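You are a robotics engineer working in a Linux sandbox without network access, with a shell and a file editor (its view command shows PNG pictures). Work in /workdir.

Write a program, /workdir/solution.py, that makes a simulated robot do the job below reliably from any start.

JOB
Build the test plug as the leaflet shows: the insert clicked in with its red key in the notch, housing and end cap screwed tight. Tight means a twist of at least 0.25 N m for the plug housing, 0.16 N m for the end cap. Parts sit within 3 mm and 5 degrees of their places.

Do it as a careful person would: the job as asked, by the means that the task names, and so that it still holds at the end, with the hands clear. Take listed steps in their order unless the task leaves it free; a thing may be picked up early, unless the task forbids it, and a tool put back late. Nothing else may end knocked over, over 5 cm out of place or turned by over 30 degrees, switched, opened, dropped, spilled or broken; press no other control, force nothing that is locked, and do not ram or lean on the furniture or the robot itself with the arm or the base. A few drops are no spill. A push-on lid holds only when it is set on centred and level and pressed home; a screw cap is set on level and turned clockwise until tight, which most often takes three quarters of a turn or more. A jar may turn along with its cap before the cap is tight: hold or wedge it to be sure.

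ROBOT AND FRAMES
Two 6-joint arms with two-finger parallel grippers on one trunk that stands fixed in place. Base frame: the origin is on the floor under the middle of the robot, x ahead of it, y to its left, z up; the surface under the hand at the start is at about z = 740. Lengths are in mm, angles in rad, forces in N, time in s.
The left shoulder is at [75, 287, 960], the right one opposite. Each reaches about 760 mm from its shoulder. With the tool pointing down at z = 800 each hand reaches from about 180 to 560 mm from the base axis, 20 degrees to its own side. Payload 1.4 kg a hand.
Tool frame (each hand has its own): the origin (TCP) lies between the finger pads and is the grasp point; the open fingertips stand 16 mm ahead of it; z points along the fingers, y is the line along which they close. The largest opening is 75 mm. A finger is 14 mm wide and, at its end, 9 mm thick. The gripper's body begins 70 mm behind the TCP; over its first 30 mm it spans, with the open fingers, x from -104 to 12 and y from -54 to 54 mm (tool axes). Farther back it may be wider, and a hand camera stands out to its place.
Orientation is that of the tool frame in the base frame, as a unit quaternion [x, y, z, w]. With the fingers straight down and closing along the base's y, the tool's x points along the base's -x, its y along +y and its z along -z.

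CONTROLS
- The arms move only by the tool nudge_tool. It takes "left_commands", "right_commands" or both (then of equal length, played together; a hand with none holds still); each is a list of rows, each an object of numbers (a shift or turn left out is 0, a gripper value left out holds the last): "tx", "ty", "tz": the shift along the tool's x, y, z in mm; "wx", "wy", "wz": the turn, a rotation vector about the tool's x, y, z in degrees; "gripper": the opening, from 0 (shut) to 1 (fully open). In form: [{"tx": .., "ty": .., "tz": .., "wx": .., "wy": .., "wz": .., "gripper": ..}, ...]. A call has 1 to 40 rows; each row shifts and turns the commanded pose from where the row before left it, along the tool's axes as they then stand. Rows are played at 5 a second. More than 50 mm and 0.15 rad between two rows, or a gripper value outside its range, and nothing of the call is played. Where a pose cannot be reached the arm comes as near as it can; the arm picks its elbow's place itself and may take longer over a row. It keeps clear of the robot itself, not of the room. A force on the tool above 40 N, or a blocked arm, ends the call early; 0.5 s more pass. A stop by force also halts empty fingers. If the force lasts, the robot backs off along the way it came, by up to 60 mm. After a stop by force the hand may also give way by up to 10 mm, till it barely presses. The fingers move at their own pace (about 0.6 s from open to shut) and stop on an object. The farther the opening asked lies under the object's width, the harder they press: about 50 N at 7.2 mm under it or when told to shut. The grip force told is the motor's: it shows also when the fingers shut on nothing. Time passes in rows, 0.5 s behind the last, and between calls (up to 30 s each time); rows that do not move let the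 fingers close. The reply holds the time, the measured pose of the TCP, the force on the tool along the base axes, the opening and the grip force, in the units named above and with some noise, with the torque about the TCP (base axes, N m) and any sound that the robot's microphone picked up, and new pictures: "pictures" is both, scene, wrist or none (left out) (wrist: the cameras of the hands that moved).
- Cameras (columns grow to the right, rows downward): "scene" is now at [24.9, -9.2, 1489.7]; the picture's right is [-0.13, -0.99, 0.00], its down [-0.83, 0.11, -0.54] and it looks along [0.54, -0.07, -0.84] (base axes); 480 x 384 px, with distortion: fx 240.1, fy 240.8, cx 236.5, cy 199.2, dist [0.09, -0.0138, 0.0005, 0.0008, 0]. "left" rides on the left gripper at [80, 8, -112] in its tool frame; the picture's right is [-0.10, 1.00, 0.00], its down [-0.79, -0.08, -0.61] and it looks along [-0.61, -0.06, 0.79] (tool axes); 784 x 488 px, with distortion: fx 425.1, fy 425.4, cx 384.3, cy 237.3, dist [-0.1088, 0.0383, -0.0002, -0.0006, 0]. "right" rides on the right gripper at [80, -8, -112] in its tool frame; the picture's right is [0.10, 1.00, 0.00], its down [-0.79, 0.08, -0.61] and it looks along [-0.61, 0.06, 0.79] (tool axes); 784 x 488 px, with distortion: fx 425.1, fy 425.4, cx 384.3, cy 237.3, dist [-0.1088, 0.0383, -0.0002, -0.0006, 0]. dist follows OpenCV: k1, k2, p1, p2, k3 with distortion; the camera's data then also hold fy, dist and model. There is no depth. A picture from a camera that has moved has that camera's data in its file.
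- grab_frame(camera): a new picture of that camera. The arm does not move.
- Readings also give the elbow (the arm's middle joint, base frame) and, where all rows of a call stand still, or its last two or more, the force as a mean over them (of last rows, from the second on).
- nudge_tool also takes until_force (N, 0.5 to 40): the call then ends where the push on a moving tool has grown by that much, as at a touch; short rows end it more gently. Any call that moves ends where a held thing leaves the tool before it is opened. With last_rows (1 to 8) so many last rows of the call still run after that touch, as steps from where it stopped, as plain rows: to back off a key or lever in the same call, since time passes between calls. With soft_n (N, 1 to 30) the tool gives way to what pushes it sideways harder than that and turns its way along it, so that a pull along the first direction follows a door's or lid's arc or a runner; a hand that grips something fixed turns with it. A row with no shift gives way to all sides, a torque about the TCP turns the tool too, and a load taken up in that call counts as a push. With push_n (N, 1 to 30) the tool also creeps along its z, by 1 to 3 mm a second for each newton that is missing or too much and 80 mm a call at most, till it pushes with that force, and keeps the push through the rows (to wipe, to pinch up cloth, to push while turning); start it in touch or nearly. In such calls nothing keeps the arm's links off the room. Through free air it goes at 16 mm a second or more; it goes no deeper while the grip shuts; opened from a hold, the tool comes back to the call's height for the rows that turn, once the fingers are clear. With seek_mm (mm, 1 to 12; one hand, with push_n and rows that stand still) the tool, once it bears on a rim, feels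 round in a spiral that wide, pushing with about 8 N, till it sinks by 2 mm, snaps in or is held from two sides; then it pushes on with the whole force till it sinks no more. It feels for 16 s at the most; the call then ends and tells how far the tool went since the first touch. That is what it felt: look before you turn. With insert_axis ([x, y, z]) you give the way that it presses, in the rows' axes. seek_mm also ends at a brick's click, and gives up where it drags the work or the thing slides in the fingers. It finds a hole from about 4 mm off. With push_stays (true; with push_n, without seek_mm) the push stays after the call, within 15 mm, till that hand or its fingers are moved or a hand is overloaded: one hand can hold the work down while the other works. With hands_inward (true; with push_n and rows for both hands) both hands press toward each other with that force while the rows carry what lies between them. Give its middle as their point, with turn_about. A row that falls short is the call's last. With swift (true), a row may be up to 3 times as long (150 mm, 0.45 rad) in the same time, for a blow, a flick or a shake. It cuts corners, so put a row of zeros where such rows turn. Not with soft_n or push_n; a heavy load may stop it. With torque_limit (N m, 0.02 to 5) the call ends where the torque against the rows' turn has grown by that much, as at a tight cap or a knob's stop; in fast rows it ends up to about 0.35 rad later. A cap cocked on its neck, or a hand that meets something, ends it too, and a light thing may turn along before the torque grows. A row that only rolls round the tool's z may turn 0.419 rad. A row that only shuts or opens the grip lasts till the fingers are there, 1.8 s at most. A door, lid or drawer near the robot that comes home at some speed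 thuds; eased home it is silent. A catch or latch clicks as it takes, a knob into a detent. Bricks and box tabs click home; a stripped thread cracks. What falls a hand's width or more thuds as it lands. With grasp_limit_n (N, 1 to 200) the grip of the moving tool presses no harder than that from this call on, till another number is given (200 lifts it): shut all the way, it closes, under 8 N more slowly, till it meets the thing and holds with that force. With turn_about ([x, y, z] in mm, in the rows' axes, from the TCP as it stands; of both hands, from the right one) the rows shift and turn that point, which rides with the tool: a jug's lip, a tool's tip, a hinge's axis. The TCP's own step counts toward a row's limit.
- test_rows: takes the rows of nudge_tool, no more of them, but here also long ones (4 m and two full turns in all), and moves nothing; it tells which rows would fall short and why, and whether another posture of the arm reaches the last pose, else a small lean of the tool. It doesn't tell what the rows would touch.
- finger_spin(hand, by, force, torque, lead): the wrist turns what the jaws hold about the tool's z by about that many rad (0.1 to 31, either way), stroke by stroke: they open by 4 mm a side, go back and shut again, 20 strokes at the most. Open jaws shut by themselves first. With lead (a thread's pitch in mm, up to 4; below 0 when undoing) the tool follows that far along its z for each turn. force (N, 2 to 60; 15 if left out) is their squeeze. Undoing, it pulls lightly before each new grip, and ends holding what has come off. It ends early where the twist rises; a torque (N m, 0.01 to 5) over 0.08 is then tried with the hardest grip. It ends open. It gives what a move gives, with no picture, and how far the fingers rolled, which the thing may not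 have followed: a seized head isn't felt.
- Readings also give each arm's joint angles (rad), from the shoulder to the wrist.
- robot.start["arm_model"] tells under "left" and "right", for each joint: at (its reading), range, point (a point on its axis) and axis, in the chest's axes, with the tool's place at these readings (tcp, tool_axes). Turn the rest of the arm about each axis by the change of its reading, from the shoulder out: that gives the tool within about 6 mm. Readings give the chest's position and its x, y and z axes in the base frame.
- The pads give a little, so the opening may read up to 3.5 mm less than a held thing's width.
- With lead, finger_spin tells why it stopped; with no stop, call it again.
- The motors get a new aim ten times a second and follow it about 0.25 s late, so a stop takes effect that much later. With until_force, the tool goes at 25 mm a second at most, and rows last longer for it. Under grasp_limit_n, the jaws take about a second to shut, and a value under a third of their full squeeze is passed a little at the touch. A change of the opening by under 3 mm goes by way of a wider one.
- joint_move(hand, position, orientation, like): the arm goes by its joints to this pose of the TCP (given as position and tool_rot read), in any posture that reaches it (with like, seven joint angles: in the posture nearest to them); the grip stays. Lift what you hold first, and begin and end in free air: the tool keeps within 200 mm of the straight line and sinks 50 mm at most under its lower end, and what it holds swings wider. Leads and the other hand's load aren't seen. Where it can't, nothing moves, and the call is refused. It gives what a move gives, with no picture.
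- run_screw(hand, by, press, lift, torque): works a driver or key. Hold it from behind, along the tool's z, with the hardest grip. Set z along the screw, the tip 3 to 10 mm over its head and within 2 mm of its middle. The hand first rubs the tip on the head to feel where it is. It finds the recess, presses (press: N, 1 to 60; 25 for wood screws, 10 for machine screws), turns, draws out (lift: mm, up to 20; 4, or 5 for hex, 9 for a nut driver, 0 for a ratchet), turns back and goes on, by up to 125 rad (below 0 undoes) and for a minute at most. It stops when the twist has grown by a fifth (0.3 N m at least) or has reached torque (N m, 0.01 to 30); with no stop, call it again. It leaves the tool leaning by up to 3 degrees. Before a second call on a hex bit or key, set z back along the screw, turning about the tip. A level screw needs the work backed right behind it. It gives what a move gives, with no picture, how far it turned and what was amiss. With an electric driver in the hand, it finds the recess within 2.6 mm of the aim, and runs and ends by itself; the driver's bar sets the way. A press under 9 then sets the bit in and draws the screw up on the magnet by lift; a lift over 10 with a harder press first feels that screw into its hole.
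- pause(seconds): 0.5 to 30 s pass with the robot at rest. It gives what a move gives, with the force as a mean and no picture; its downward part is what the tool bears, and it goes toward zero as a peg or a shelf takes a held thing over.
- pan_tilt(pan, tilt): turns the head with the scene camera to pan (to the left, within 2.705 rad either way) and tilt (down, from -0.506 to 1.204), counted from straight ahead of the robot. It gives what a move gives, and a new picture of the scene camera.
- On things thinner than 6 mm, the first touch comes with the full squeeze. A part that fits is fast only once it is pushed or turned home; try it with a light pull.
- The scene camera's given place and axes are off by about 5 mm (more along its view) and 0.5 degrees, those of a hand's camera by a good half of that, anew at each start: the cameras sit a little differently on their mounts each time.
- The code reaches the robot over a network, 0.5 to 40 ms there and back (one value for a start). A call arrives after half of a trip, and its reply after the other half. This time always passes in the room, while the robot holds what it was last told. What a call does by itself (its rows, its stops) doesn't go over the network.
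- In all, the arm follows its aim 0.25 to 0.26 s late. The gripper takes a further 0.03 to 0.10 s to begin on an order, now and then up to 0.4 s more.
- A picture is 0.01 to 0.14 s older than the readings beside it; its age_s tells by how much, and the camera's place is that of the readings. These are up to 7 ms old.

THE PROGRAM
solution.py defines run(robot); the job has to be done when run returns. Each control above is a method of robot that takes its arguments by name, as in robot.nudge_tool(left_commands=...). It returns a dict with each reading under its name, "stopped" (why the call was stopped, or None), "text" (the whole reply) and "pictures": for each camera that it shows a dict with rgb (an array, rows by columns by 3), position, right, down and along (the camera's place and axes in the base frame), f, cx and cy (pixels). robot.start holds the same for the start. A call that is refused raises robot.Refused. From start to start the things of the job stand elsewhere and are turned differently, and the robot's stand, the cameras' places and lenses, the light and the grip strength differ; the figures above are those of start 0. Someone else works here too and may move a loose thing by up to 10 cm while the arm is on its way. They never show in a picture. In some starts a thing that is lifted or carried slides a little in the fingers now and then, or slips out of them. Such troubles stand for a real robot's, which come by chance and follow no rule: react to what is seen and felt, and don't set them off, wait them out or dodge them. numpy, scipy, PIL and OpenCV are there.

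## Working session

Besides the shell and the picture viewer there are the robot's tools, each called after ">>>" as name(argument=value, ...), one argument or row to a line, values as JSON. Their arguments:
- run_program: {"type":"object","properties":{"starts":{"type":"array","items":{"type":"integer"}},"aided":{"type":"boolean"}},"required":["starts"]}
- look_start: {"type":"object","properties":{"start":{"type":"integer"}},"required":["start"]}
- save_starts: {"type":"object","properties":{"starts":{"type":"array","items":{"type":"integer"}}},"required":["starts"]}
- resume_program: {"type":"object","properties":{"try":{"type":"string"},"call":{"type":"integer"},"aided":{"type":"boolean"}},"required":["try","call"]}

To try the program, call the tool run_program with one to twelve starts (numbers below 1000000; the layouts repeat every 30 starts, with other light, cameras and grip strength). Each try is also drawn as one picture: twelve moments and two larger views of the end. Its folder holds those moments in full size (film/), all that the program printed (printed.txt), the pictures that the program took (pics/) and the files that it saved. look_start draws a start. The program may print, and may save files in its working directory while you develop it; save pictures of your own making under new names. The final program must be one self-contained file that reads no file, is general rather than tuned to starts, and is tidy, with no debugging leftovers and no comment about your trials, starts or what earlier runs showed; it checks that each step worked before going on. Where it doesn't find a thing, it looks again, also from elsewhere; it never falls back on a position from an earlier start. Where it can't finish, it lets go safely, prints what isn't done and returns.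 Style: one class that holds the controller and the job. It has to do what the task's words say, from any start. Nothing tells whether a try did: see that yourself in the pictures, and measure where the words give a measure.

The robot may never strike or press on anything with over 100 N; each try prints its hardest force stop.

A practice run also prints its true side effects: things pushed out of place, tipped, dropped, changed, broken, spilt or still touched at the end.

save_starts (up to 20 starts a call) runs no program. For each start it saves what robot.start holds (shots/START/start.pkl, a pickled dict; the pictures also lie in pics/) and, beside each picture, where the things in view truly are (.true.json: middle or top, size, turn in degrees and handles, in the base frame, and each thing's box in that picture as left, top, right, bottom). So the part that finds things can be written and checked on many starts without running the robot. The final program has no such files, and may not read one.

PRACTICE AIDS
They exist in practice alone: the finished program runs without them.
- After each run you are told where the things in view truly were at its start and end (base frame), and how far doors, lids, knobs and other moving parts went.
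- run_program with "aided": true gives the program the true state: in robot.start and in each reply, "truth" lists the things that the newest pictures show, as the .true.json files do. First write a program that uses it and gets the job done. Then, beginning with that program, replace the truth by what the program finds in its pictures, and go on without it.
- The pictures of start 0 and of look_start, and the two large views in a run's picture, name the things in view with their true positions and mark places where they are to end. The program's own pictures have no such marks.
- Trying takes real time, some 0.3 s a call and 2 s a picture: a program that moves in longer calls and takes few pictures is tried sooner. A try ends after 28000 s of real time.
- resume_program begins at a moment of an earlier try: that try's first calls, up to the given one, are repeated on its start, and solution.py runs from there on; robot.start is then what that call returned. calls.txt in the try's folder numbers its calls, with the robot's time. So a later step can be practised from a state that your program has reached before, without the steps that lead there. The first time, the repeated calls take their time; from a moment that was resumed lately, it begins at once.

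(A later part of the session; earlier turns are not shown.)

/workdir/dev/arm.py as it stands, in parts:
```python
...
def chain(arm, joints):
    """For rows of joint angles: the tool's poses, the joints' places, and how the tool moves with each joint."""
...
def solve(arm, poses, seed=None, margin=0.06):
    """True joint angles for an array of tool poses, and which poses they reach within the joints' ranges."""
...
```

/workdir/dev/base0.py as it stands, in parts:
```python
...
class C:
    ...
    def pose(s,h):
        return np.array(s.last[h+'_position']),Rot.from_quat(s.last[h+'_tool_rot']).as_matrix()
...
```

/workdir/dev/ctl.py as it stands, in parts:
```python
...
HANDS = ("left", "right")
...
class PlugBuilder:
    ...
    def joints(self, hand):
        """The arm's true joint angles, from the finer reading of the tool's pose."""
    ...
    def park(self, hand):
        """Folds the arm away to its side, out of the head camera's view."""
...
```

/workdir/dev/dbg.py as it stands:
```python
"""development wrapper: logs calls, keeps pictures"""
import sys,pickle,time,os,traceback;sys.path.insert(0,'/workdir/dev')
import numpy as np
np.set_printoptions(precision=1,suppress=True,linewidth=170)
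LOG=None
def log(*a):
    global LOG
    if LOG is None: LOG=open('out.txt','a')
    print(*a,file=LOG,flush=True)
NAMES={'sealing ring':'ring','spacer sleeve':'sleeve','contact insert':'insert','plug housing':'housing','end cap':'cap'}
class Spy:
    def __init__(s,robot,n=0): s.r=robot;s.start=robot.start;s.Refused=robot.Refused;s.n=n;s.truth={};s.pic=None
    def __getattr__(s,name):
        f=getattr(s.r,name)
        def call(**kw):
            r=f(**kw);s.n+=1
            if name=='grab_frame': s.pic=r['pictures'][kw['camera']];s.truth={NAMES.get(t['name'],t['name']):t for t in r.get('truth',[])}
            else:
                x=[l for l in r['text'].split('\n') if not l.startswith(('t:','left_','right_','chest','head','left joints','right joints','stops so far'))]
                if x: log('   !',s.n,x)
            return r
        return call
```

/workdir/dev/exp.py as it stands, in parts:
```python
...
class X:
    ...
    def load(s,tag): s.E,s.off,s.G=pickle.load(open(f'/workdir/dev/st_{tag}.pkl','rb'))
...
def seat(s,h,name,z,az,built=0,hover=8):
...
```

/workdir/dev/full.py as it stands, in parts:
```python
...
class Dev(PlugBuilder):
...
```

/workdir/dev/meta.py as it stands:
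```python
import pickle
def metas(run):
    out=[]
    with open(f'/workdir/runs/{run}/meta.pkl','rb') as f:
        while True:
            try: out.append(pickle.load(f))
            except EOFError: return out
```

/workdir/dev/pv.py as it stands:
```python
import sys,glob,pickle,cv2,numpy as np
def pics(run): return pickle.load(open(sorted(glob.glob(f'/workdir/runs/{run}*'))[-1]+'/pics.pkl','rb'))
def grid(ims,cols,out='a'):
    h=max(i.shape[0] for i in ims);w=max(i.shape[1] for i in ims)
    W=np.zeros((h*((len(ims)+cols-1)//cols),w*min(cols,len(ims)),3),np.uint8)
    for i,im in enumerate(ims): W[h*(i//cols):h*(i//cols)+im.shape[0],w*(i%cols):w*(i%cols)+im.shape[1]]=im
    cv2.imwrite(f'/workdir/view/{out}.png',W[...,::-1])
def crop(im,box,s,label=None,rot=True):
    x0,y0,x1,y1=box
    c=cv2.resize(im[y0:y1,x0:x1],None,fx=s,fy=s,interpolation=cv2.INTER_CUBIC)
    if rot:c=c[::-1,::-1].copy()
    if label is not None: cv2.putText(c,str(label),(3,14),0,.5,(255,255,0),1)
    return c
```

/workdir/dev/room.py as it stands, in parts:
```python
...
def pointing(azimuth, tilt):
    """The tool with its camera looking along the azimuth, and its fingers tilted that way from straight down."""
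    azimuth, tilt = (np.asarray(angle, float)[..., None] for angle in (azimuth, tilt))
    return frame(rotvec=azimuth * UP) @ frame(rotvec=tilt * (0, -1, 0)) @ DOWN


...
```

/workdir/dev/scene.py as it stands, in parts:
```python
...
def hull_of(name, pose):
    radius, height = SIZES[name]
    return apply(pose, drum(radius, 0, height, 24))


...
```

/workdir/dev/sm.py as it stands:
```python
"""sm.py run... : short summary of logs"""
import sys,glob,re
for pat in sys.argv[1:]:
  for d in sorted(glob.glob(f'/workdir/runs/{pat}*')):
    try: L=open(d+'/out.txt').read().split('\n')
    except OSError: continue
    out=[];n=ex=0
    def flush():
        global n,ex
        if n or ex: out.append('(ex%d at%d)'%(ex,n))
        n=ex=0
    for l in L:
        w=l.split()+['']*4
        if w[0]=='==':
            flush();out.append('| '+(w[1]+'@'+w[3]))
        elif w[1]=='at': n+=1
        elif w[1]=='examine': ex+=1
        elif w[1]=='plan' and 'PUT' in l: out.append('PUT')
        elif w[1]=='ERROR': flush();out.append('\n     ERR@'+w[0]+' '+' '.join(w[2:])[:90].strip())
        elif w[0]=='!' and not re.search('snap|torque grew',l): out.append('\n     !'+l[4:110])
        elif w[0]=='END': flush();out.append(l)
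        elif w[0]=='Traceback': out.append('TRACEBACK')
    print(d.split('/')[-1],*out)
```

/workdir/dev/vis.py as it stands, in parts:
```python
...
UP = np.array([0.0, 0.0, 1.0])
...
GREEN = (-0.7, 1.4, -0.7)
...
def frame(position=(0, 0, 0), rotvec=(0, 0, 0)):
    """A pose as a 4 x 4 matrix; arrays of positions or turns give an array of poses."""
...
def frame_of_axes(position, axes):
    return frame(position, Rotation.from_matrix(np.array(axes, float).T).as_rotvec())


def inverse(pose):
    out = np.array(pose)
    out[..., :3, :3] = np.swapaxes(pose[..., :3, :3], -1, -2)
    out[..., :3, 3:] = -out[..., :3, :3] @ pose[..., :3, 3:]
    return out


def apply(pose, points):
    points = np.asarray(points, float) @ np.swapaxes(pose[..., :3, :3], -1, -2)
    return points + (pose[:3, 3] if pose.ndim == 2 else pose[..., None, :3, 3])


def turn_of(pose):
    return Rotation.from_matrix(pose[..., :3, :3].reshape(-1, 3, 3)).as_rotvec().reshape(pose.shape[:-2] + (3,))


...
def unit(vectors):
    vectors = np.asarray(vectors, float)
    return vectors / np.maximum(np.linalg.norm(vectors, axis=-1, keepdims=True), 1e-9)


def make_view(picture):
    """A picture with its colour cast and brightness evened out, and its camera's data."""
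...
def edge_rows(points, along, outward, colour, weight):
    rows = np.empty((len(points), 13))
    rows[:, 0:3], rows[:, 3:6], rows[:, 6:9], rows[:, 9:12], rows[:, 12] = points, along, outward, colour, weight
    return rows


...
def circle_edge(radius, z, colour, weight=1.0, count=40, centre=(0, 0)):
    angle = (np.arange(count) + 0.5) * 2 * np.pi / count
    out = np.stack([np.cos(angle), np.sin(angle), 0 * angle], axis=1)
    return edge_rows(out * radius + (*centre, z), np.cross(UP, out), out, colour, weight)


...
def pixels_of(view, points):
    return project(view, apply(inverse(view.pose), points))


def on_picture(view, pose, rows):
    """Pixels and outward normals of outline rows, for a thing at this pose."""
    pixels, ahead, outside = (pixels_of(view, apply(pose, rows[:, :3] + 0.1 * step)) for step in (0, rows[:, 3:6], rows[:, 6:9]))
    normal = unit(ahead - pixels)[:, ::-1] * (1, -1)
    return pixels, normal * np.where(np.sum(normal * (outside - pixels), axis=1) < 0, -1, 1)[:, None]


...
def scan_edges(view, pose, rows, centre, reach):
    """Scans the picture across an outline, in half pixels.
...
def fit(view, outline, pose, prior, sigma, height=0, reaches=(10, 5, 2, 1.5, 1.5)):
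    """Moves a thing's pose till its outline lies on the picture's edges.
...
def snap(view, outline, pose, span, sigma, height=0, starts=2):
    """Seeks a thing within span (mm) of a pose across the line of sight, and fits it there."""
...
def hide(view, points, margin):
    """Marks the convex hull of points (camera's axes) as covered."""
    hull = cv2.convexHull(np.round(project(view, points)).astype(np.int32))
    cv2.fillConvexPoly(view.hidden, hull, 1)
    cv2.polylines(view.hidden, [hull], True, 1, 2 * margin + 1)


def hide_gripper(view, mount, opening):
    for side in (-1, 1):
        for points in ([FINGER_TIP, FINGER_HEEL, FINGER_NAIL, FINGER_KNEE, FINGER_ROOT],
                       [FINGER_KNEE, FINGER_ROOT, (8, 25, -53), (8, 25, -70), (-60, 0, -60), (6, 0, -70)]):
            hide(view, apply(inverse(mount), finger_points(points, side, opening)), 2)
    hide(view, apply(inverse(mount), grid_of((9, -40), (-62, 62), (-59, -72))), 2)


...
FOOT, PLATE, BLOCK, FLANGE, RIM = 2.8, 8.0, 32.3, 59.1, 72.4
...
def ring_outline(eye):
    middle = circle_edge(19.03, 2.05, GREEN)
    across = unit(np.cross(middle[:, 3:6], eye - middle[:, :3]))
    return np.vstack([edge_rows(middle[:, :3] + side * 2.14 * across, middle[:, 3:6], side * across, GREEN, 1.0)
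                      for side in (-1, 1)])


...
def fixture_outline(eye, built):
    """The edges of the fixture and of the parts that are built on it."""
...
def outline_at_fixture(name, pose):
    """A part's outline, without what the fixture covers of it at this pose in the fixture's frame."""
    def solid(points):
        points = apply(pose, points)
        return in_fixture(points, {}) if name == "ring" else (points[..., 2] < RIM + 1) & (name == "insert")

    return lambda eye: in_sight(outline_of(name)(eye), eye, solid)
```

```bash
cd /workdir; python3 dev/sm.py 041 | cut -c1-260; grep -A14 Traceback runs/041_start2/out.txt | tail -8; for s in 5 17; do cut -c1-150 runs/041_start$s/out.txt | head -48; done
```

```text
041_start17 | ring@3 (ex3 at3) 
     ERR@38 the ring slipped out of the fingers | ring@40 (ex4 at0) 
     ERR@70 the ring was not found | ring@72 (ex5 at0) 
     ERR@105 the ring was not found | ring@107 (ex3 at0) 
     ERR@135 the ring was not found | ring@137 (ex3 at0) 
     ERR@167 the ring was not found | ring@169 (ex4 at0) 
     ERR@199 the ring was not found | ring@201 (ex5 at0) 
     ERR@232 the ring was not found | ring@234 (ex2 at0) 
     ERR@260 the ring was not found END t 948 real 748
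041_start2 | ring@3 (ex3 at4) | insert@34 PUT TRACEBACK (ex1 at0) END t 174 real 179
041_start5 | ring@3 (ex4 at17) | insert@69 (ex1 at5) 
     ERR@100 the insert did not click in | insert@101 (ex0 at5) 
     ERR@119 the insert did not click in TRACEBACK END t 313 real 313
041_start8 | ring@3 (ex9 at9) | insert@64 PUT PUT 
     ! 84 ["left hand out of reach, approached as far as the arm can: row 25 (row 25: the arm would meet the rob (ex4 at0) 
     ERR@84 the left arm fell short | insert@86 PUT 
     ! 93 ["left hand out of reach, approached as far as the arm can: row 17 (row 17: the arm would meet the rob (ex2 at0) 
     ERR@93 the left arm fell short | insert@95 PUT TRACEBACK (ex1 at0) END t 419 real 423
    step()
    ~~~~^^
  File "/workdir/dev/ctl.py", line 858, in <lambda>
    trouble = self.attempt(lambda: self.install(todo[0]), 8)
                                   ~~~~~~~~~~~~^^^^^^^^^
  File "/workdir/dev/full.py", line 33, in install
    super().install(name)
    ~~~~~~~~~~~~~~~^^^^^^
== ring call 3 t 12 setbacks 0
12 examine housing l h 0.76/1.00 [ 336.  -159.6  741.9] [ 0.  -0.2] s 0.51/1.00 [ 293.9 -202.5  744.1] [19.9 11. ]  f0.85/1.00 f0.80/1.00 f0.81/0.95
21 examine sleeve r h 0.40/1.00 [ 627.9 -144.4  750.8] [ 16.  -12.5] s 0.58/1.00 [ 603.2 -154.1  744. ] [-0.   0.7]  f0.80/1.00 f0.73/0.92 f0.83/0.97
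23 examine sleeve r h 0.43/1.00 [ 577.6 -172.5  766.3] [28.7 49.4] s 0.69/1.00 [ 598.7 -152.7  746.4] [-0.8 -0.8] 
25 examine ring r r 0.64/1.00 [ 524.3 -177.9  754.5] [ 0.5 -0.9] 
25 plan ring 0.0 right az 120 tilt 0 
27 pick ring r r 0.62/1.00 [ 524.7 -177.   754.7] [ 0.1 -1.3] 
29 pick ring r r 0.58/1.00 [ 524.2 -178.1  753.8] [ 0.1 -1.2] 
31 pick ring r r 0.49/1.00 [ 524.3 -177.3  755. ] [-0.1 -1. ] 
35    at [  1.   -1.1 101.2] [ 0.8 -3.7]   h0.71/0.84 f0.78/0.66 G [ 1.9 -0.3  8.8]
37    at [ 3.2 -0.1 77.5] [ 0.7 -0.4]   h0.60/0.84 f0.88/0.62 G [ 1.9 -0.2  8.7]
39    at [-0.9 -0.2 79.1] [0.1 0.2]   h0.64/0.84 f0.87/0.58 G [ 1.7 -0.2  9. ]
41    at [-0.6 -0.6 78.4] [-0.1 -0.1]   h0.65/0.84 f0.87/0.58 G [ 1.7 -0.2  8.9]
43    at [ 1.   0.8 74.1] [-1.2 -0.6]   h0.56/0.84 f0.88/0.62 G [ 2.  -0.4  8.9]
45    at [ 1.3  1.3 82.9] [-1.5 -1.6]   h0.64/0.84 f0.88/0.62 G [ 2.1 -0.2  8.6]
47    at [-3.6 -3.5 86.8] [1.  1.4]   h0.66/0.84 f0.83/0.61 G [ 2.  -0.3  8.7]
49    at [-1.4 -1.9 77.9] [ 0.6 -0. ]   h0.63/0.84 f0.81/0.60 G [ 1.8 -0.2  8.9]
51    at [-1.6 -1.7 75.5] [-0.1  0.5]   h0.63/0.84 f0.87/0.58 G [ 1.5 -0.2  9.3]
53    at [-1.2 -0.1 81.3] [-0.5  0.1]   h0.66/0.84 f0.87/0.58 G [ 1.4 -0.3  9.5]
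55    at [ 0.4 -1.4 85.8] [0.3 0.4]   h0.63/0.84 f0.86/0.59 G [ 1.5 -0.2  9.4]
57    at [-1.2 -1.6 77.8] [ 0.  -0.2]   h0.64/0.84 f0.81/0.61 G [ 1.5 -0.2  9.4]
59    at [ 0.   0.8 77.1] [-0.4  0.1]   h0.62/0.84 f0.87/0.59 G [ 1.7 -0.3  9.1]
61    at [-0.6 -1.5 78.4] [ 0.2 -0.3]   h0.63/0.84 f0.81/0.61 G [ 1.6 -0.2  9.2]
63    at [-0.8 -0.8 78.5] [0.3 0.4]   h0.62/0.84 f0.87/0.59 G [ 1.3 -0.2  9.6]
65    at [ 0.5  0.5 67.9] [-0.6  1.1]   h0.60/0.79 f0.88/0.62 G [ 1.4 -0.4 10.1]
69 inspect r r 0.65/1.00 [426.5 -76.7 801.3] [ 0.1 -0.1]  f0.86/0.67
69    at [ 0.3  0.2 58.4] [-0.1 -0. ]   G 
== insert call 69 t 196 setbacks 0
73 examine insert r i 0.77/1.00 [526.4  -5.5 740.4] [-0.7 -0.2] 
73 plan insert 3.0 right az 165 tilt 25 
75 pick insert r i 0.75/1.00 [526.8  -3.9 739.9] [-0.4 -0.6] 
77 pick insert r i 0.74/1.00 [526.7  -3.9 740.4] [-0.4 -0.4] 
79 pick insert r i 0.70/1.00 [525.1  -2.  740.5] [-0.5 -0.2] 
84    at [ 1.9 -1.6 95.4] [0.3 0.8] spin 3.5  h0.59/0.69 f0.69/0.52 G [15.   0.3 38.5]
86    at [ 2.4 -2.  81.5] [ 0.1 -0.5] spin 1.5  h0.54/0.68 f0.73/0.51 G [15.3 -0.1 37.8]
88    at [-0.4 -0.  78.9] [0.3 0.2] spin -0.2  h0.50/0.68 f0.74/0.50 G [15.3 -0.  37.7]
90    at [-0.3 -0.1 54.1] [ 0. -0.] spin -0.3  h0.34/0.66 f0.80/0.55 G [15.3 -0.  37.7]
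92    at [-0.3 -0.2 51.7] [0.1 0. ] spin -0.2  h0.34/0.64 f0.80/0.55 G [15.3 -0.  37.7]
100 ERROR the insert did not click in
== insert call 101 t 271 setbacks 1
103    at [-0.1 -2.5 85.5] [0.6 0.9] spin -1.6  h0.50/0.69 f0.74/0.50 G [15.4  0.2 37.3]
105    at [-0.7 -0.3 80.1] [-0.5 -0. ] spin 0.2  h0.51/0.68 f0.73/0.51 G [15.3  0.1 37.4]
107    at [-0.7  0.  77.8] [0.1 0.3] spin 0.1  h0.52/0.69 f0.76/0.50 G [15.3  0.1 37.4]
109    at [ 0.1 -0.1 55.4] [-0.  -0.2] spin -0.1  h0.33/0.53 f0.82/0.53 G [15.3  0.1 37.4]
111    at [-0.1 -0.5 51.7] [-0.1 -0.3] spin -0.1  h0.35/0.66 f0.81/0.55 G [15.3  0.1 37.4]
119 ERROR the insert did not click in
Traceback (most recent call last):
  File "/workdir/dev/full.py", line 38, in run
== ring call 3 t 12 setbacks 0
12 examine housing l h 0.73/1.00 [ 341.3 -136.3  741. ] [ 0.1 -0.3] s 0.65/1.00 [ 350.2 -145.8  756.4] [41.6 39.4]  f0.81/1.00 f0.78/1.00 f0.83/0.93
21 examine sleeve r h 0.40/1.00 [ 611.1 -165.9  746.7] [-10.7 -11. ] s 0.83/1.00 [ 611.2 -175.8  739. ] [0.2 0.9]  f0.82/0.97 f0.80/0.92 f0.88/0.97
23 examine ring r r 0.66/1.00 [ 526.1 -154.6  755.1] [-0.1  0.5] 
23 plan ring 0.0 right az 285 tilt 0 
25 pick ring r r 0.62/1.00 [ 525.9 -156.6  754.7] [-0.5  0.2] 
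27 pick ring r r 0.61/1.00 [ 526.6 -156.6  753.6] [0.  1.7] 
29 pick ring r r 0.58/1.00 [ 526.4 -155.8  754.2] [-0.6  0.8] 
33    at [ -2.1   0.5 100. ] [-4.3 -2.2]   h0.81/0.80 f0.86/0.57 G [1.1 0.  9. ]
35    at [ 0.8  0.4 77.6] [-0.7 -0. ]   h0.76/0.79 f0.80/0.53 G [1.  0.1 9.1]
37    at [-1.1 -0.6 78.3] [0.8 0.2]   h0.32/0.76 f0.82/0.55 G [1.  0.1 9.1]
38 ERROR the ring slipped out of the fingers
== ring call 40 t 136 setbacks 1
48 examine ring r r 0.21/1.00 [441.2 -52.1 746.8] [-12.3 -10.7] 
57 examine ring l r 0.21/0.86 [522.4 -58.8 747.3] [14.2 11.5] 
63 examine ring l r 0.13/1.00 [403.8 -73.5 745.3] [-11.9 -14.6] 
70 examine ring r r 0.14/0.91 [425.3 -47.3 747.3] [13.1  2.1] 
70 ERROR the ring was not found
== ring call 72 t 256 setbacks 2
78 examine ring r r 0.26/1.00 [531.  -35.6 738.8] [1.1 1.4] 
82 examine ring r r 0.34/1.00 [516.1 -52.2 734.5] [-2.3  2.8] 
85 examine ring l r 0.21/1.00 [489.5 -35.5 747. ] [-19.   -1.7] 
95 examine ring l r 0.18/1.00 [485.8 -39.8 746.2] [-17.8  -1.5] 
105 examine ring l r 0.17/1.00 [432.  -85.2 746.3] [ 0.4 15.8] 
105 ERROR the ring was not found
== ring call 107 t 382 setbacks 3
116 examine ring r r 0.21/1.00 [ 425.5 -124.9  747. ] [-14.1  13.7] 
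125 examine ring l r 0.18/1.00 [483.9 -37.4 746.7] [-10.6 -14.3] 
135 examine ring l r 0.17/1.00 [412.7 -64.5 746.5] [ -1.6 -20.9] 
135 ERROR the ring was not found
== ring call 137 t 489 setbacks 4
146 examine ring r r 0.23/0.80 [446.6 -39.8 745.1] [ -1.1 -12.2] 
161 examine ring l r 0.17/1.00 [487.4 -41.  747.2] [-11.5  -9.2] 
167 examine ring l r 0.16/1.00 [432.6 -85.7 747.2] [11.2 11.9] 
167 ERROR the ring was not found
== ring call 169 t 612 setbacks 5
178 examine ring l r 0.17/1.00 [487.9 -44.7 747.9] [16.8 -0.4] 
188 examine ring l r 0.17/0.91 [488.8 -38.9 746.7] [  0.1 -15.8] 
193 examine ring r r 0.10/1.00 [ 296.8 -317.2  747.1] [-10.9 -11.1] 
199 examine ring r r 0.12/1.00 [447.2 -62.6 746.8] [ 10.5 -11.4] 
199 ERROR the ring was not found
== ring call 201 t 730 setbacks 6
209 examine ring r r 0.20/0.95 [528.  -63.5 747.3] [11.1  6.7] 
217 examine ring r r 0.16/1.00 [476.7 -38.9 746.9] [-16.2  -0.1] 
224 examine ring l r 0.15/1.00 [430.7 -86.4 747.2] [12.3 13.3] 
230 examine ring l r 0.40/0.90 [438.3 -34.  748.1] [-15.1 -16.3] 
232 examine ring l r 0.22/1.00 [481.6 -66.3 748. ] [ 13.6 -12.9] 
232 ERROR the ring was not found
```

```bash
cd /workdir; ls runs/041_start5/pics | sed -n 20,30p; sed -n 44,52p runs/041_start5/calls.txt | cut -c1-200; grep -A30 Traceback runs/041_start2/out.txt | tail -9; grep -A30 Traceback runs/041_start5/out.txt | tail -5; grep "would meet" runs/041_start8/out.txt | cut -c1-400;  grep -B1 -A3 "plan" runs/041_start8/out.txt | cut -c1-150
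```

```text
022_right.png
025_right.json
025_right.png
028_right.json
028_right.png
031_right.json
031_right.png
034_right.json
034_right.png
037_right.json
037_right.png
44 149.8 s nudge_tool
45 149.8 s grab_frame
46 154.5 s nudge_tool
47 154.5 s grab_frame
48 159.3 s nudge_tool
49 159.3 s grab_frame
50 162.3 s nudge_tool
51 162.3 s grab_frame
52 165.0 s nudge_tool
    self.sight_held(hand, self.look(hand))
    ~~~~~~~~~~~~~~~^^^^^^^^^^^^^^^^^^^^^^^
  File "/workdir/dev/ctl.py", line 603, in sight_held
    result = refit(view, held.name, tool @ held.pose, 2, 1.5, 1.5, 0.03, self.bench.fixture)
  File "/workdir/dev/near.py", line 31, in refit
    result = snap(view, outline, pose, span, (shift, shift, rise, lean, lean, lean), SIZES[name][1] / 2, 1 + int(span > 4))
  File "/workdir/dev/vis.py", line 329, in snap
    ratings = match_shifts(view, pose, outline(apply(inverse(pose), view.pose[:3, 3])), shifts, slopes(view, 1.5 + step))
  File "/workdir/dev/vis.py", line 251, in match_shifts
    ^^^^^^^^^^^
  File "/workdir/dev/vis.py", line 251, in <genexpr>
    right, down = (sample(image, pixels) for image in gradient)
                   ~~~~~~^^^^^^^^^^^^^^^
  File "/workdir/dev/vis.py", line 100, in sample
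   ! 84 ["left hand out of reach, approached as far as the arm can: row 25 (row 25: the arm would meet the robot's body; short by 12.0 mm and 0.0 rad)"]
   ! 93 ["left hand out of reach, approached as far as the arm can: row 17 (row 17: the arm would meet the robot's body; short by 6.0 mm and 0.0 rad)"]
36 examine ring r r 0.79/1.00 [432.1 -92.  755.4] [0.5 0.2] 
36 plan ring 1.7 right az 345 tilt 15 
38 pick ring r r 0.80/1.00 [432.8 -90.1 754.9] [0.  0.5] 
40 pick ring r r 0.76/1.00 [433.4 -90.6 754.7] [-0.   0.4] 
42 pick ring r r 0.70/1.00 [433.8 -91.3 754.8] [0.1 0.4] 
--
76 examine insert r i 0.73/1.00 [ 313.7 -142.   752.5] [-36.2  44.4] 
76 plan insert 8.5 left az 75 tilt -50 ('PUT', array([504.7, 168.9, 779.4]))
83 plan insert 10.0 left az 75 tilt -50 ('PUT', array([496.5, 176. , 779.4]))
   ! 84 ["left hand out of reach, approached as far as the arm can: row 25 (row 25: the arm would meet the robot's body; short by 12.0 mm and 0.0 rad)
84 ERROR the left arm fell short
== insert call 86 t 329 setbacks 1
--
92 examine insert l i 0.60/1.00 [ 309.8 -138.8  755.3] [-37.9  43. ] 
92 plan insert 11.5 left az 75 tilt -50 ('PUT', array([496.5, 176. , 779.4]))
   ! 93 ["left hand out of reach, approached as far as the arm can: row 17 (row 17: the arm would meet the robot's body; short by 6.0 mm and 0.0 rad)"
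93 ERROR the left arm fell short
== insert call 95 t 372 setbacks 2
99 examine insert l i 0.68/1.00 [ 307.7 -139.6  755.4] [-36.3  44.3] 
99 plan insert 10.2 left az 45 tilt -50 ('PUT', array([496.5, 176. , 779.4]))
101 pick insert l i 0.71/1.00 [ 310.2 -139.3  757.7] [-37.8  43.1] 
103 pick insert l i 0.70/1.00 [ 309.9 -138.8  758. ] [-37.8  43. ] 
105 pick insert l i 0.60/1.00 [ 309.7 -139.6  757.6] [-37.9  42.9] 
```

```bash
cd /workdir; rm -f view/a.png; python3 dev/ovs.py 041_start17 35 37 -b 500,250,1100,800 -s 0.9; cat dev/ovs.py
```

```text
"""ovs.py run n n n [-b x0,y0,x1,y1] [-s scale] : montage of overlays"""
from pv import *
a=sys.argv[1:];box=(480,220,1080,820);sc=.8
if '-b' in a: i=a.index('-b');box=tuple(map(int,a[i+1].split(',')));del a[i:i+2]
if '-s' in a: i=a.index('-s');sc=float(a[i+1]);del a[i:i+2]
d=sorted(glob.glob(f'/workdir/runs/{a[0]}'))[-1]
ims=[crop(cv2.imread(f'{d}/ov%03d.jpg'%int(n))[...,::-1],box,sc,n,False) for n in a[1:]]
grid(ims,max(1,min(len(ims),int(1500/ims[0].shape[1]))))
```

View /workdir/view/a.png

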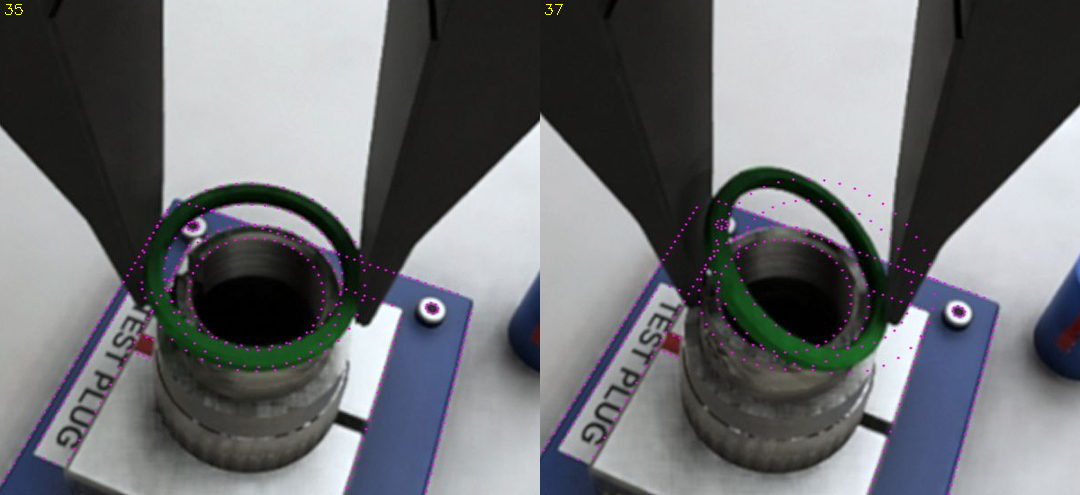

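```bash
cd /workdir; rm -f view/a.png; python3 dev/ovs.py 041_start5 88 90 92 -b 520,230,1040,830 -s 0.9; cat > /tmp/a.py <<'E'
import sys,json,glob;sys.path.insert(0,'/workdir/dev')
from meta import *;from ctl import *
np.set_printoptions(precision=1,suppress=True,linewidth=170)
st=pickle.load(open('/workdir/runs/041_start5/state_insert.pkl','rb'))[1];arm=st['arms']['right']
js=sorted(glob.glob('/workdir/runs/041_start5/pics/*_right.json'));M=[m for m in metas('041_start5') if m['h']=='right']
print(len(js),len(M))
for m,j in zip(M,js[-len(M):]):
    if 35<=m['n']<=65:
        d=json.load(open(j));C=frame_of_axes(d['position'],[d[a] for a in('right','down','along')]);T=C@inverse(MOUNTS['right'])
        e=arm.errors;arm.errors=e*0;q=solve(arm,T[None])[0][0];arm.errors=e
        if m['n']==35:q0=q;print(np.degrees(q))
        print(m['n'],T[:3,3],1000*(q-q0),m['truth']['ring']['centre'],m['truth']['ring']['tilt'])
E
python3 /tmp/a.py
```

```text
42 41
[28.1 44.3 72.1 62.1 90.8 56.1]
35 [425.4 -65.9 852.4] [0. 0. 0. 0. 0. 0.] [426.0, -70.0, 843.0] 4
37 [424.2 -67.1 828.8] [ -10.7  -32.5  155.6 -179.5  -27.8  -18.3] [424.0, -69.0, 820.0] 1
39 [427.  -69.7 830.6] [ -24.6  -35.5  155.4 -180.4  -41.9  -16.4] [427.0, -72.0, 822.0] 1
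41 [426.9 -69.2 829.8] [ -23.7  -29.   147.7 -175.   -43.2  -21.5] [427.0, -71.0, 821.0] 1
43 [425.5 -69.  825.1] [ -23.8  -23.5  158.9 -188.4  -48.4  -20.8] [425.0, -71.0, 816.0] 0
45 [424.9 -69.5 834.4] [ -24.5  -27.5  127.3 -140.7  -49.3  -21. ] [424.0, -71.0, 825.0] 0
47 [431.  -69.2 837.8] [ -21.4  -60.6  166.1 -198.1  -25.8  -17.9] [431.0, -71.0, 829.0] 3
49 [428.4 -69.  829.1] [ -21.5  -33.   155.7 -189.4  -33.9  -16.7] [428.0, -71.0, 820.0] 1
51 [428.1 -68.9 826.7] [ -22.6  -30.9  162.7 -199.1  -37.9  -16.8] [428.0, -71.0, 818.0] 1
53 [426.9 -69.8 833.8] [ -23.3  -32.8  136.6 -156.6  -38.3  -17.1] [427.0, -72.0, 824.0] 0
55 [426.6 -67.9 837.6] [ -14.9  -48.9  147.  -165.4  -26.9  -13.3] [426.0, -70.0, 829.0] 1
57 [427.9 -69.  829.5] [ -20.1  -26.2  142.2 -172.3  -30.5  -11.2] [428.0, -71.0, 821.0] 0
59 [425.5 -69.5 828.7] [ -18.1  -36.   162.3 -185.2  -29.8  -15.9] [425.0, -72.0, 820.0] 1
61 [427.6 -68.6 830.2] [ -16.8  -29.4  143.8 -173.1  -25.8  -14.3] [427.0, -70.0, 821.0] 1
63 [426.7 -68.9 830.6] [ -18.5  -38.8  159.2 -185.3  -30.9  -16.5] [427.0, -71.0, 822.0] 1
65 [425.3 -68.9 820.3] [ -18.7  -24.7  179.1 -214.9  -35.5  -16.1] [425.0, -71.0, 812.0] 0
```

View /workdir/view/a.png

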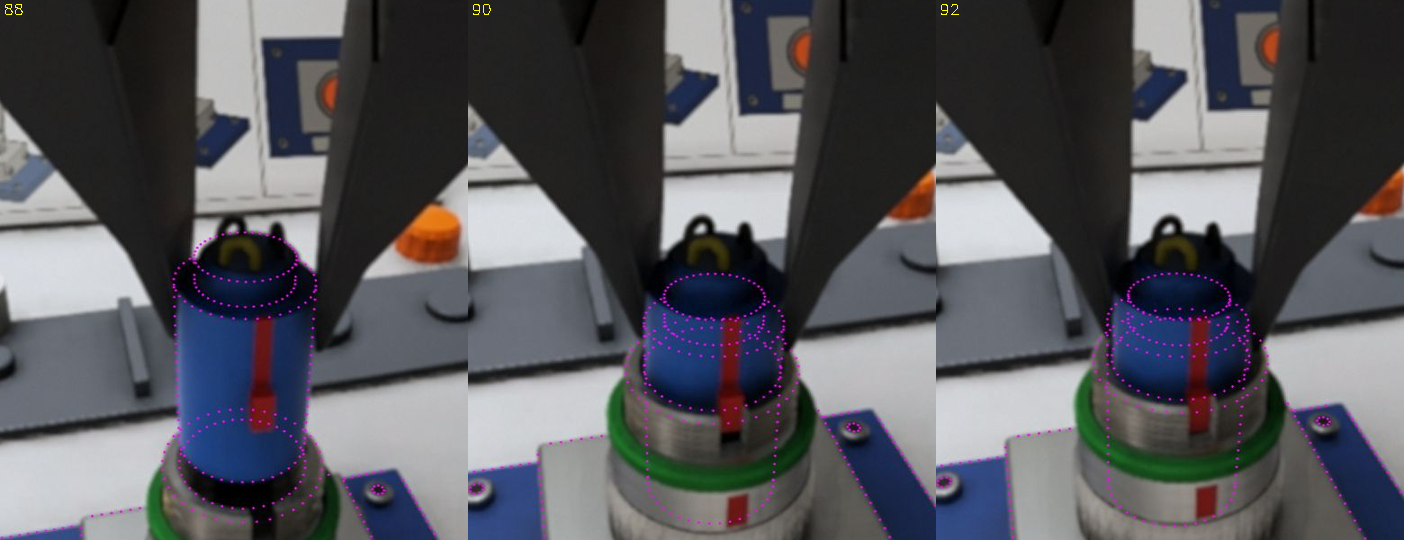

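```bash
cd /workdir; cat dev/t036.py | head -30; cat > dev/rv.py <<'E'
"""load the wrist views of a run, with meta"""
import json,glob
from meta import *
from ctl import *
from PIL import Image
np.set_printoptions(precision=1,suppress=True,linewidth=170)
def views(run,want=lambda m:True):
    M=metas(run);out=[]
    for h in HANDS:
        mm=[m for m in M if m['h']==h];js=sorted(glob.glob(f'/workdir/runs/{run}/pics/*_{h}.json'))
        js=[j for j in js if not j.endswith('.true.json')][1:]
        for m,j in zip(mm,js):
            if want(m):
                d=json.load(open(j));d['rgb']=np.array(Image.open(j[:-5]+'.png').convert('RGB'))
                v=make_view(d);v.pose=m['cam'].copy();hide_gripper(v,m['mount'],m['w']);m['tool']=m['cam']@inverse(m['mount']);out.append((m,v))
    return sorted(out,key=lambda p:p[0]['n'])
E
cat > /tmp/a.py <<'E'
import sys;sys.path.insert(0,'/workdir/dev')
from rv import *
for run in ('041_start5','039_start3','041_start8','041_start2','039_start5'):
    M=metas(run);seat=[m['truth']['ring']['centre'] for m in M if 'ring' in m['built'] and 'ring' in m['truth']]
    print(run,seat[:1])
    for m,v in views(run,lambda m:m['held'] and m['held']['name']=='ring')[1:9]:
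        P=m['tool']@m['held']['pose'];F=m['fixture']
        r=fit(v,outline_at_fixture('ring',inverse(F)@P),P,P,(10,10,10,.1,.1,.1),2,(8,5,3,2,1.5,1.5))
        hide(v,hull_of('ring',inverse(v.pose)@r.pose),3)
        f=snap(v,lambda e:fixture_outline(e,{}),F,9,(15,15,15,.08,.08,.08),RIM,1)
        rel=F[:3,:3]@apply(inverse(f.pose),apply(r.pose,2.05*UP));tr=np.array(m['truth']['ring']['centre'])-np.r_[seat[0][:2] if seat else (425,-71),742.8]
        ray=unit(r.pose[:3,3]-v.pose[:3,3])
        print(m['n'],'%.2f %.2f'%(r.score,f.score),(inverse(m['tool'])@r.pose)[:3,3],'err',rel-tr,'along ray %.1f'%((rel-tr)@ray))
E
python3 /tmp/a.py
```

```text
import sys,pickle,time;sys.path.insert(0,'/workdir/dev')
from ctl import *
from shape import loadview
np.set_printoptions(precision=1,suppress=True,linewidth=170)
C=pickle.load(open('/workdir/dev/d036.pkl','rb'))
def vw(c,w):
    v=loadview(c['file']);v.pose=c['tool']@c['mount'];hide_gripper(v,c['mount'],w);return v
if __name__=='__main__':
  for st,name,lo,hi in ((1,'insert',92,135),(1,'insert',160,170),(1,'sleeve',190,217),(3,'insert',104,125),(3,'sleeve',145,200),(3,'sleeve',385,440),(3,'sleeve',715,760),(3,'sleeve',960,992),(1,'ring',33,73),(1,'housing',247,257),(1,'cap',321,327)):
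    R=[];t=time.time()
    for c in [c for c in C if c['st']==st and c['kind']=='at' and lo<=c['call']<=hi][:12]:
        v=vw(c,width_of(name)-1.5);g=PARTS[name].grip+10
        r=refit(v,name,c['tool']@frame((0,0,g),(np.pi,0,0)),6,3,4,0.06);G=inverse(c['tool'])@r.pose
        R.append(np.r_[G[:3,3],np.degrees(G[:2,2]),100*r.score])
    R=np.array(R);print(st,name,lo,len(R),'med',np.median(R,0),'sd',R.std(0),'min%.0f'%R[:,5].min(),'%.2fs'%((time.time()-t)/len(R)))
041_start5 [[424.0, -71.0, 804.0]]
37 0.61 0.88 [ 2.2 -0.2  8.6] err [-2.3  0.5  2.4] along ray -3.3
39 0.64 0.87 [ 2.2 -0.3  8.5] err [-2.6  0.6  2.3] along ray -3.4
41 0.65 0.87 [ 2.1 -0.3  8.6] err [-2.5  0.1  2.6] along ray -3.5
43 0.57 0.88 [ 2.6 -0.4  7.9] err [-2.8  0.4  3.9] along ray -4.8
45 0.63 0.88 [ 1.4 -0.2  9.4] err [-1.2 -0.3  1.9] along ray -2.2
47 0.66 0.83 [ 1.8 -0.2  8.9] err [-1.8 -0.2  2.4] along ray -2.9
49 0.63 0.81 [ 1.7 -0.1  9. ] err [-1.6  0.4  2.6] along ray -3.1
51 0.63 0.87 [ 1.4 -0.2  9.5] err [-1.5 -0.   2.1] along ray -2.6
039_start3 [[353.0, 0.0, 804.0]]
37 0.84 0.90 [-0.1 -0.4  8.7] err [ 0.1 -1.2  0.9] along ray -1.4
39 0.79 0.91 [-0.6 -0.3  9.4] err [-0.1 -0.3  0.1] along ray -0.3
41 0.81 0.91 [-0.2 -0.3  8.8] err [-0.6 -1.3  0.7] along ray -1.2
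43 0.78 0.91 [-0.6 -0.3  9.2] err [-0.1  0.1  0.7] along ray -0.6
041_start8 [[424.0, 71.0, 804.0]]
48 0.65 0.81 [-0.4 -0.1 11.7] err [-1.6 -0.2  1.1] along ray -1.6
50 0.79 0.82 [-0.2 -0.1 11.5] err [-1.2 -1.1  1. ] along ray -1.9
52 0.75 0.81 [-0.2 -0.1 11.5] err [-1.3 -1.1  1.5] along ray -2.2
54 0.83 0.80 [-0.3 -0.1 11.6] err [-1.2 -0.7  1.5] along ray -1.9
56 0.79 0.81 [-0.2 -0.1 11.4] err [-1.5 -0.9  1.5] along ray -2.3
58 0.73 0.82 [-0.3 -0.1 11.6] err [-1.4 -0.9  0.7] along ray -1.6
60 0.44 0.83 [ 0.   0.1 10.7] err [-2.2 -0.5  2.3] along ray -2.9
041_start2 [[425.0, 71.0, 804.0]]
28 0.77 0.88 [ 1.5  0.2 11.4] err [0.9 1.8 2.3] along ray -2.7
30 0.73 0.88 [ 0.7  0.1 11.9] err [1.2 0.2 1.1] along ray -0.8
039_start5 []
37 0.66 0.86 [ 1.  -0.4  5.6] err [ 0.3 -2.2  2.5] along ray -3.2
39 0.64 0.88 [ 0.9 -0.3  5.8] err [ 0.5 -2.5  2.3] along ray -3.2
41 0.65 0.88 [ 0.5 -0.3  6.3] err [ 0.7 -1.7  1.6] along ray -2.1
43 0.68 0.88 [ 0.8 -0.3  5.9] err [ 0.4 -2.   2.1] along ray -2.7
45 0.65 0.88 [ 0.7 -0.3  6. ] err [ 0.9 -1.7  1.6] along ray -2.1
47 0.66 0.89 [ 1.6 -0.3  4.9] err [ 0.8 -3.2  3.1] along ray -4.2
49 0.64 0.88 [ 0.8 -0.3  5.9] err [ 0.9 -1.7  2.2] along ray -2.6
51 0.64 0.88 [ 0.9 -0.3  5.7] err [ 1.2 -1.9  2.5] along ray -2.9
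```

```bash
cd /workdir; rm -f view/a.png; cat > /tmp/a.py <<'E'
import sys;sys.path.insert(0,'/workdir/dev')
from rv import *
from pv import grid
ims=[]
for run,n in (('041_start5',41),('041_start8',54)):
    m,v=views(run,lambda m:m['n']==n)[0];P=m['tool']@m['held']['pose']
    rows=ring_outline(apply(inverse(P),v.pose[:3,3]));px=pixels_of(v,apply(P,rows[:,:3]));c=px.mean(0).astype(int);k=5
    x0,y0=c-(70,60);im=cv2.resize(np.clip(v.rgb[y0:y0+120,x0:x0+140]*1.5,0,255).astype(np.uint8),None,fx=k,fy=k,interpolation=cv2.INTER_CUBIC)
    sc=scan_edges(v,P,rows,P[:3,3],3);_,nr=on_picture(v,P,rows)
    for p,s,e,nn in zip(px,sc.strength,sc.exact,nr):
        cv2.circle(im,tuple(((p-(x0,y0)+.5)*k).astype(int)),2,(255,0,255),-1)
        if s.max()>1: cv2.circle(im,tuple(((p+nn*e[s.argmax()]-(x0,y0)+.5)*k).astype(int)),2,(255,255,0),-1)
    ims.append(im[::-1,::-1])
cv2.imwrite('/workdir/view/a.png',np.hstack(ims)[...,::-1])
E
python3 /tmp/a.py
```

```text
(no output)
```

View /workdir/view/a.png

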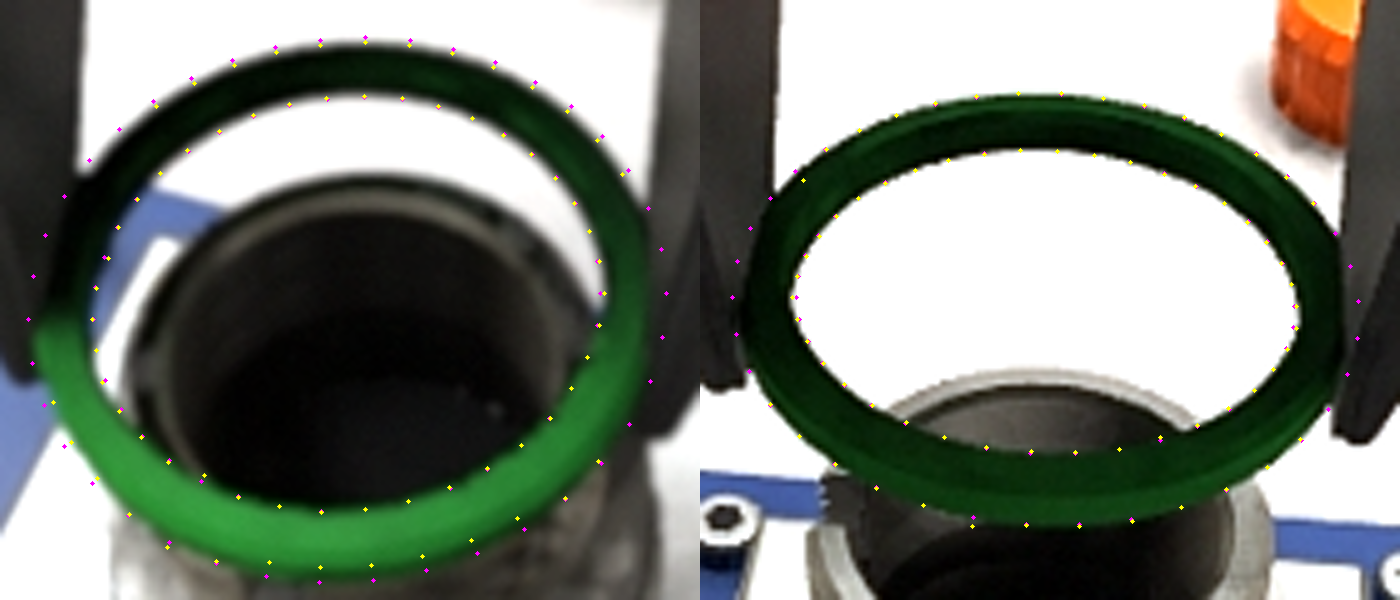

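```bash
cd /workdir; cat > dev/ringcal.py <<'E'
from rv import *
import vis
def ol(p):
    R,a,b,rho=p
    def f(eye):
        middle=circle_edge(R,2.0,GREEN);across=unit(np.cross(middle[:,3:6],eye-middle[:,:3]))
        d=(rho+a*np.hypot(across[:,0],across[:,1])+b*np.abs(across[:,2]))[:,None]
        return np.vstack([edge_rows(middle[:,:3]+s*d*across,middle[:,3:6],s*across,GREEN,1.0) for s in(-1,1)])
    return f
D=[]
for run in ('041_start5','039_start3','041_start8','041_start2'):
    M=metas(run);seat=[m['truth']['ring']['centre'] for m in M if 'ring' in m['built'] and 'ring' in m['truth']][0]
    for m,v in views(run,lambda m:m['held'] and m['held']['name']=='ring')[1:7]:
        P=m['tool']@m['held']['pose'];F=m['fixture'];w=SimpleNamespace(**{**vars(v),'hidden':v.hidden.copy()})
        hide(w,hull_of('ring',inverse(v.pose)@P),3);f=snap(w,lambda e:fixture_outline(e,{}),F,9,(15,15,15,.08,.08,.08),RIM,1)
        D.append([run,v,P,f.pose,F,np.array(m['truth']['ring']['centre'])-np.r_[seat[:2],742.8]])
p=np.array([19.1,.8,.8,1.1])
for it in range(5):
    A=[];B=[];E=[];S=[]
    for d in D:
        run,v,P,f,F,tr=d
        r=fit(v,ol(p),P,P,(10,10,10,.1,.1,.1),2,(3,2,1.5,1.5));d[2]=P=r.pose;S.append(r.score)
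        eye=apply(inverse(P),v.pose[:3,3]);rows=ol(p)(eye);sc=scan_edges(v,P,rows,P[:3,3],2);px,nr=on_picture(v,P,rows)
        mer=sc.strength/(sc.strength+8)*np.exp(-.5*(sc.offsets/1.5)**2);i=np.arange(len(rows)),mer.argmax(1);o=sc.exact[i];w=np.sqrt(sc.strength[i]/(sc.strength[i]+5)/(1+(o/.7)**2))
        Jp=np.stack([np.sum((pixels_of(v,apply(P,ol(p+1e-3*e)(eye)[:,:3]))-px)*nr,1)/1e-3 for e in np.eye(4)],1)*w[:,None]
        J=sc.jacobian*w[:,None];N=np.eye(len(J))-J@np.linalg.pinv(J);A.append(N@Jp);B.append(N@(o*w))
        ray=unit(P[:3,3]-v.pose[:3,3]);E.append((F[:3,:3]@apply(inverse(f),apply(P,2*UP))-tr)@ray)
    print(np.round(p,2).tolist(),'score %.2f'%np.mean(S),'err',np.array(E))
    A=np.vstack(A+[np.array([[100,0,0,0]])]);dp=np.linalg.lstsq(A,np.r_[np.concatenate(B),0],rcond=None)[0];p=(p+dp)*(1-np.mean(E)/150)
E
python3 dev/ringcal.py
```

```text
[19.1, 0.8, 0.8, 1.1] score 0.71 err [-1.6 -1.2 -1.7 -3.  -0.9 -1.7 -0.6  0.1 -0.3 -0.2 -0.6 -0.9 -1.6 -0.9 -1.2 -0.7 -1.8  0.9]
[19.22, 0.98, 0.89, 0.86] score 0.73 err [-0.  -0.1 -0.3 -1.7  0.  -0.3  0.5  1.   0.6  0.6  0.5  0.3 -0.4  0.2  0.   0.4 -0.5  1.7]
[19.21, 0.95, 0.9, 0.86] score 0.73 err [ 0.1 -0.2 -0.3 -1.6 -0.1 -0.3  0.5  0.9  0.4  0.5  0.5  0.2 -0.4  0.1  0.   0.4 -0.5  1.6]
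[19.19, 0.94, 0.9, 0.86] score 0.73 err [ 0.1 -0.3 -0.4 -1.7 -0.1 -0.4  0.4  0.8  0.4  0.4  0.5  0.2 -0.5  0.1 -0.   0.4 -0.6  1.3]
[19.19, 0.93, 0.9, 0.87] score 0.73 err [ 0.1 -0.3 -0.4 -1.7 -0.1 -0.4  0.4  0.7  0.3  0.3  0.4  0.2 -0.5  0.1 -0.   0.4 -0.6  1.3]
```

```bash
cd /workdir; cat > dev/probe.py <<'E'
from full import *
def run(robot):
    b=Dev(Spy(robot));rng=np.random.default_rng(0);D=[]
    b.park('left');b.park('right');t=time.time()
    for k in range(1200):
        h=HANDS[k%2];arm=b.arms[h];q0=b.joints(h)
        while True:
            P=frame((rng.uniform(190,480),rng.uniform(-420,420),rng.uniform(760,900)))@pointing(rng.uniform(0,6.28),rng.uniform(-.95,.95))
            q,ok=solve(arm,P[None],margin=.05)
            if ok[0]: break
        Q=np.linspace(q0,q[0],13);Ps=chain(arm,Q)[0];st=inverse(Ps[:-1])@Ps[1:]
        rows=[dict(zip(("tx","ty","tz","wx","wy","wz"),r.tolist())) for r in np.hstack([st[:,:3,3],np.degrees(turn_of(st))])]
        try: r=robot.test_rows(**{h+'_commands':rows})
        except robot.Refused as e: r={'text':'REF '+str(e)}
        D.append((h,Q,r['text']))
        if time.time()-t>420: break
    pickle.dump((b.arms,D,b.joints('left'),b.joints('right')),open('probe.pkl','wb'));print(len(D))
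E
cat > solution.py <<'E'
import sys; sys.path.insert(0,'/workdir/dev')
from probe import run
E
```

```text
(no output)
```

>>> run_program(
  starts=[8],
  aided=true,
)

```text
start 8: the program ran to its end; ended at 106 s after 1202 calls; force stops 0; side effects: none; picture: runs/042_start8/film.png
truly, at the start (base frame, mm): sealing ring middle [428.0, -91.0, 757.0], turned -140.0 degrees; spacer sleeve middle [385.0, -184.0, 755.0], turned 92.0 degrees; contact insert middle [292.0, -123.0, 753.0], turned 39.0 degrees; plug housing middle [432.0, -226.0, 771.0], turned 32.0 degrees; end cap middle [571.0, 161.0, 750.0], turned -166.0 degrees; peg board middle [428.0, -91.0, 747.0], turned -140.0 degrees; leaflet middle [645.0, -236.0, 873.0], turned -133.0 degrees
truly, at the end (base frame, mm): sealing ring middle [428.0, -91.0, 757.0], turned -140.0 degrees; spacer sleeve middle [385.0, -184.0, 755.0], turned 92.0 degrees; contact insert middle [292.0, -123.0, 753.0], turned 39.0 degrees; plug housing middle [432.0, -226.0, 771.0], turned 32.0 degrees; end cap middle [571.0, 161.0, 750.0], turned -166.0 degrees; terminal block middle [322.0, -614.0, 753.0], turned -140.0 degrees; bench bin middle [354.0, -650.0, 782.0], turned -135.0 degrees; terminal block middle [386.0, -687.0, 753.0], turned -130.0 degrees
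1200
```

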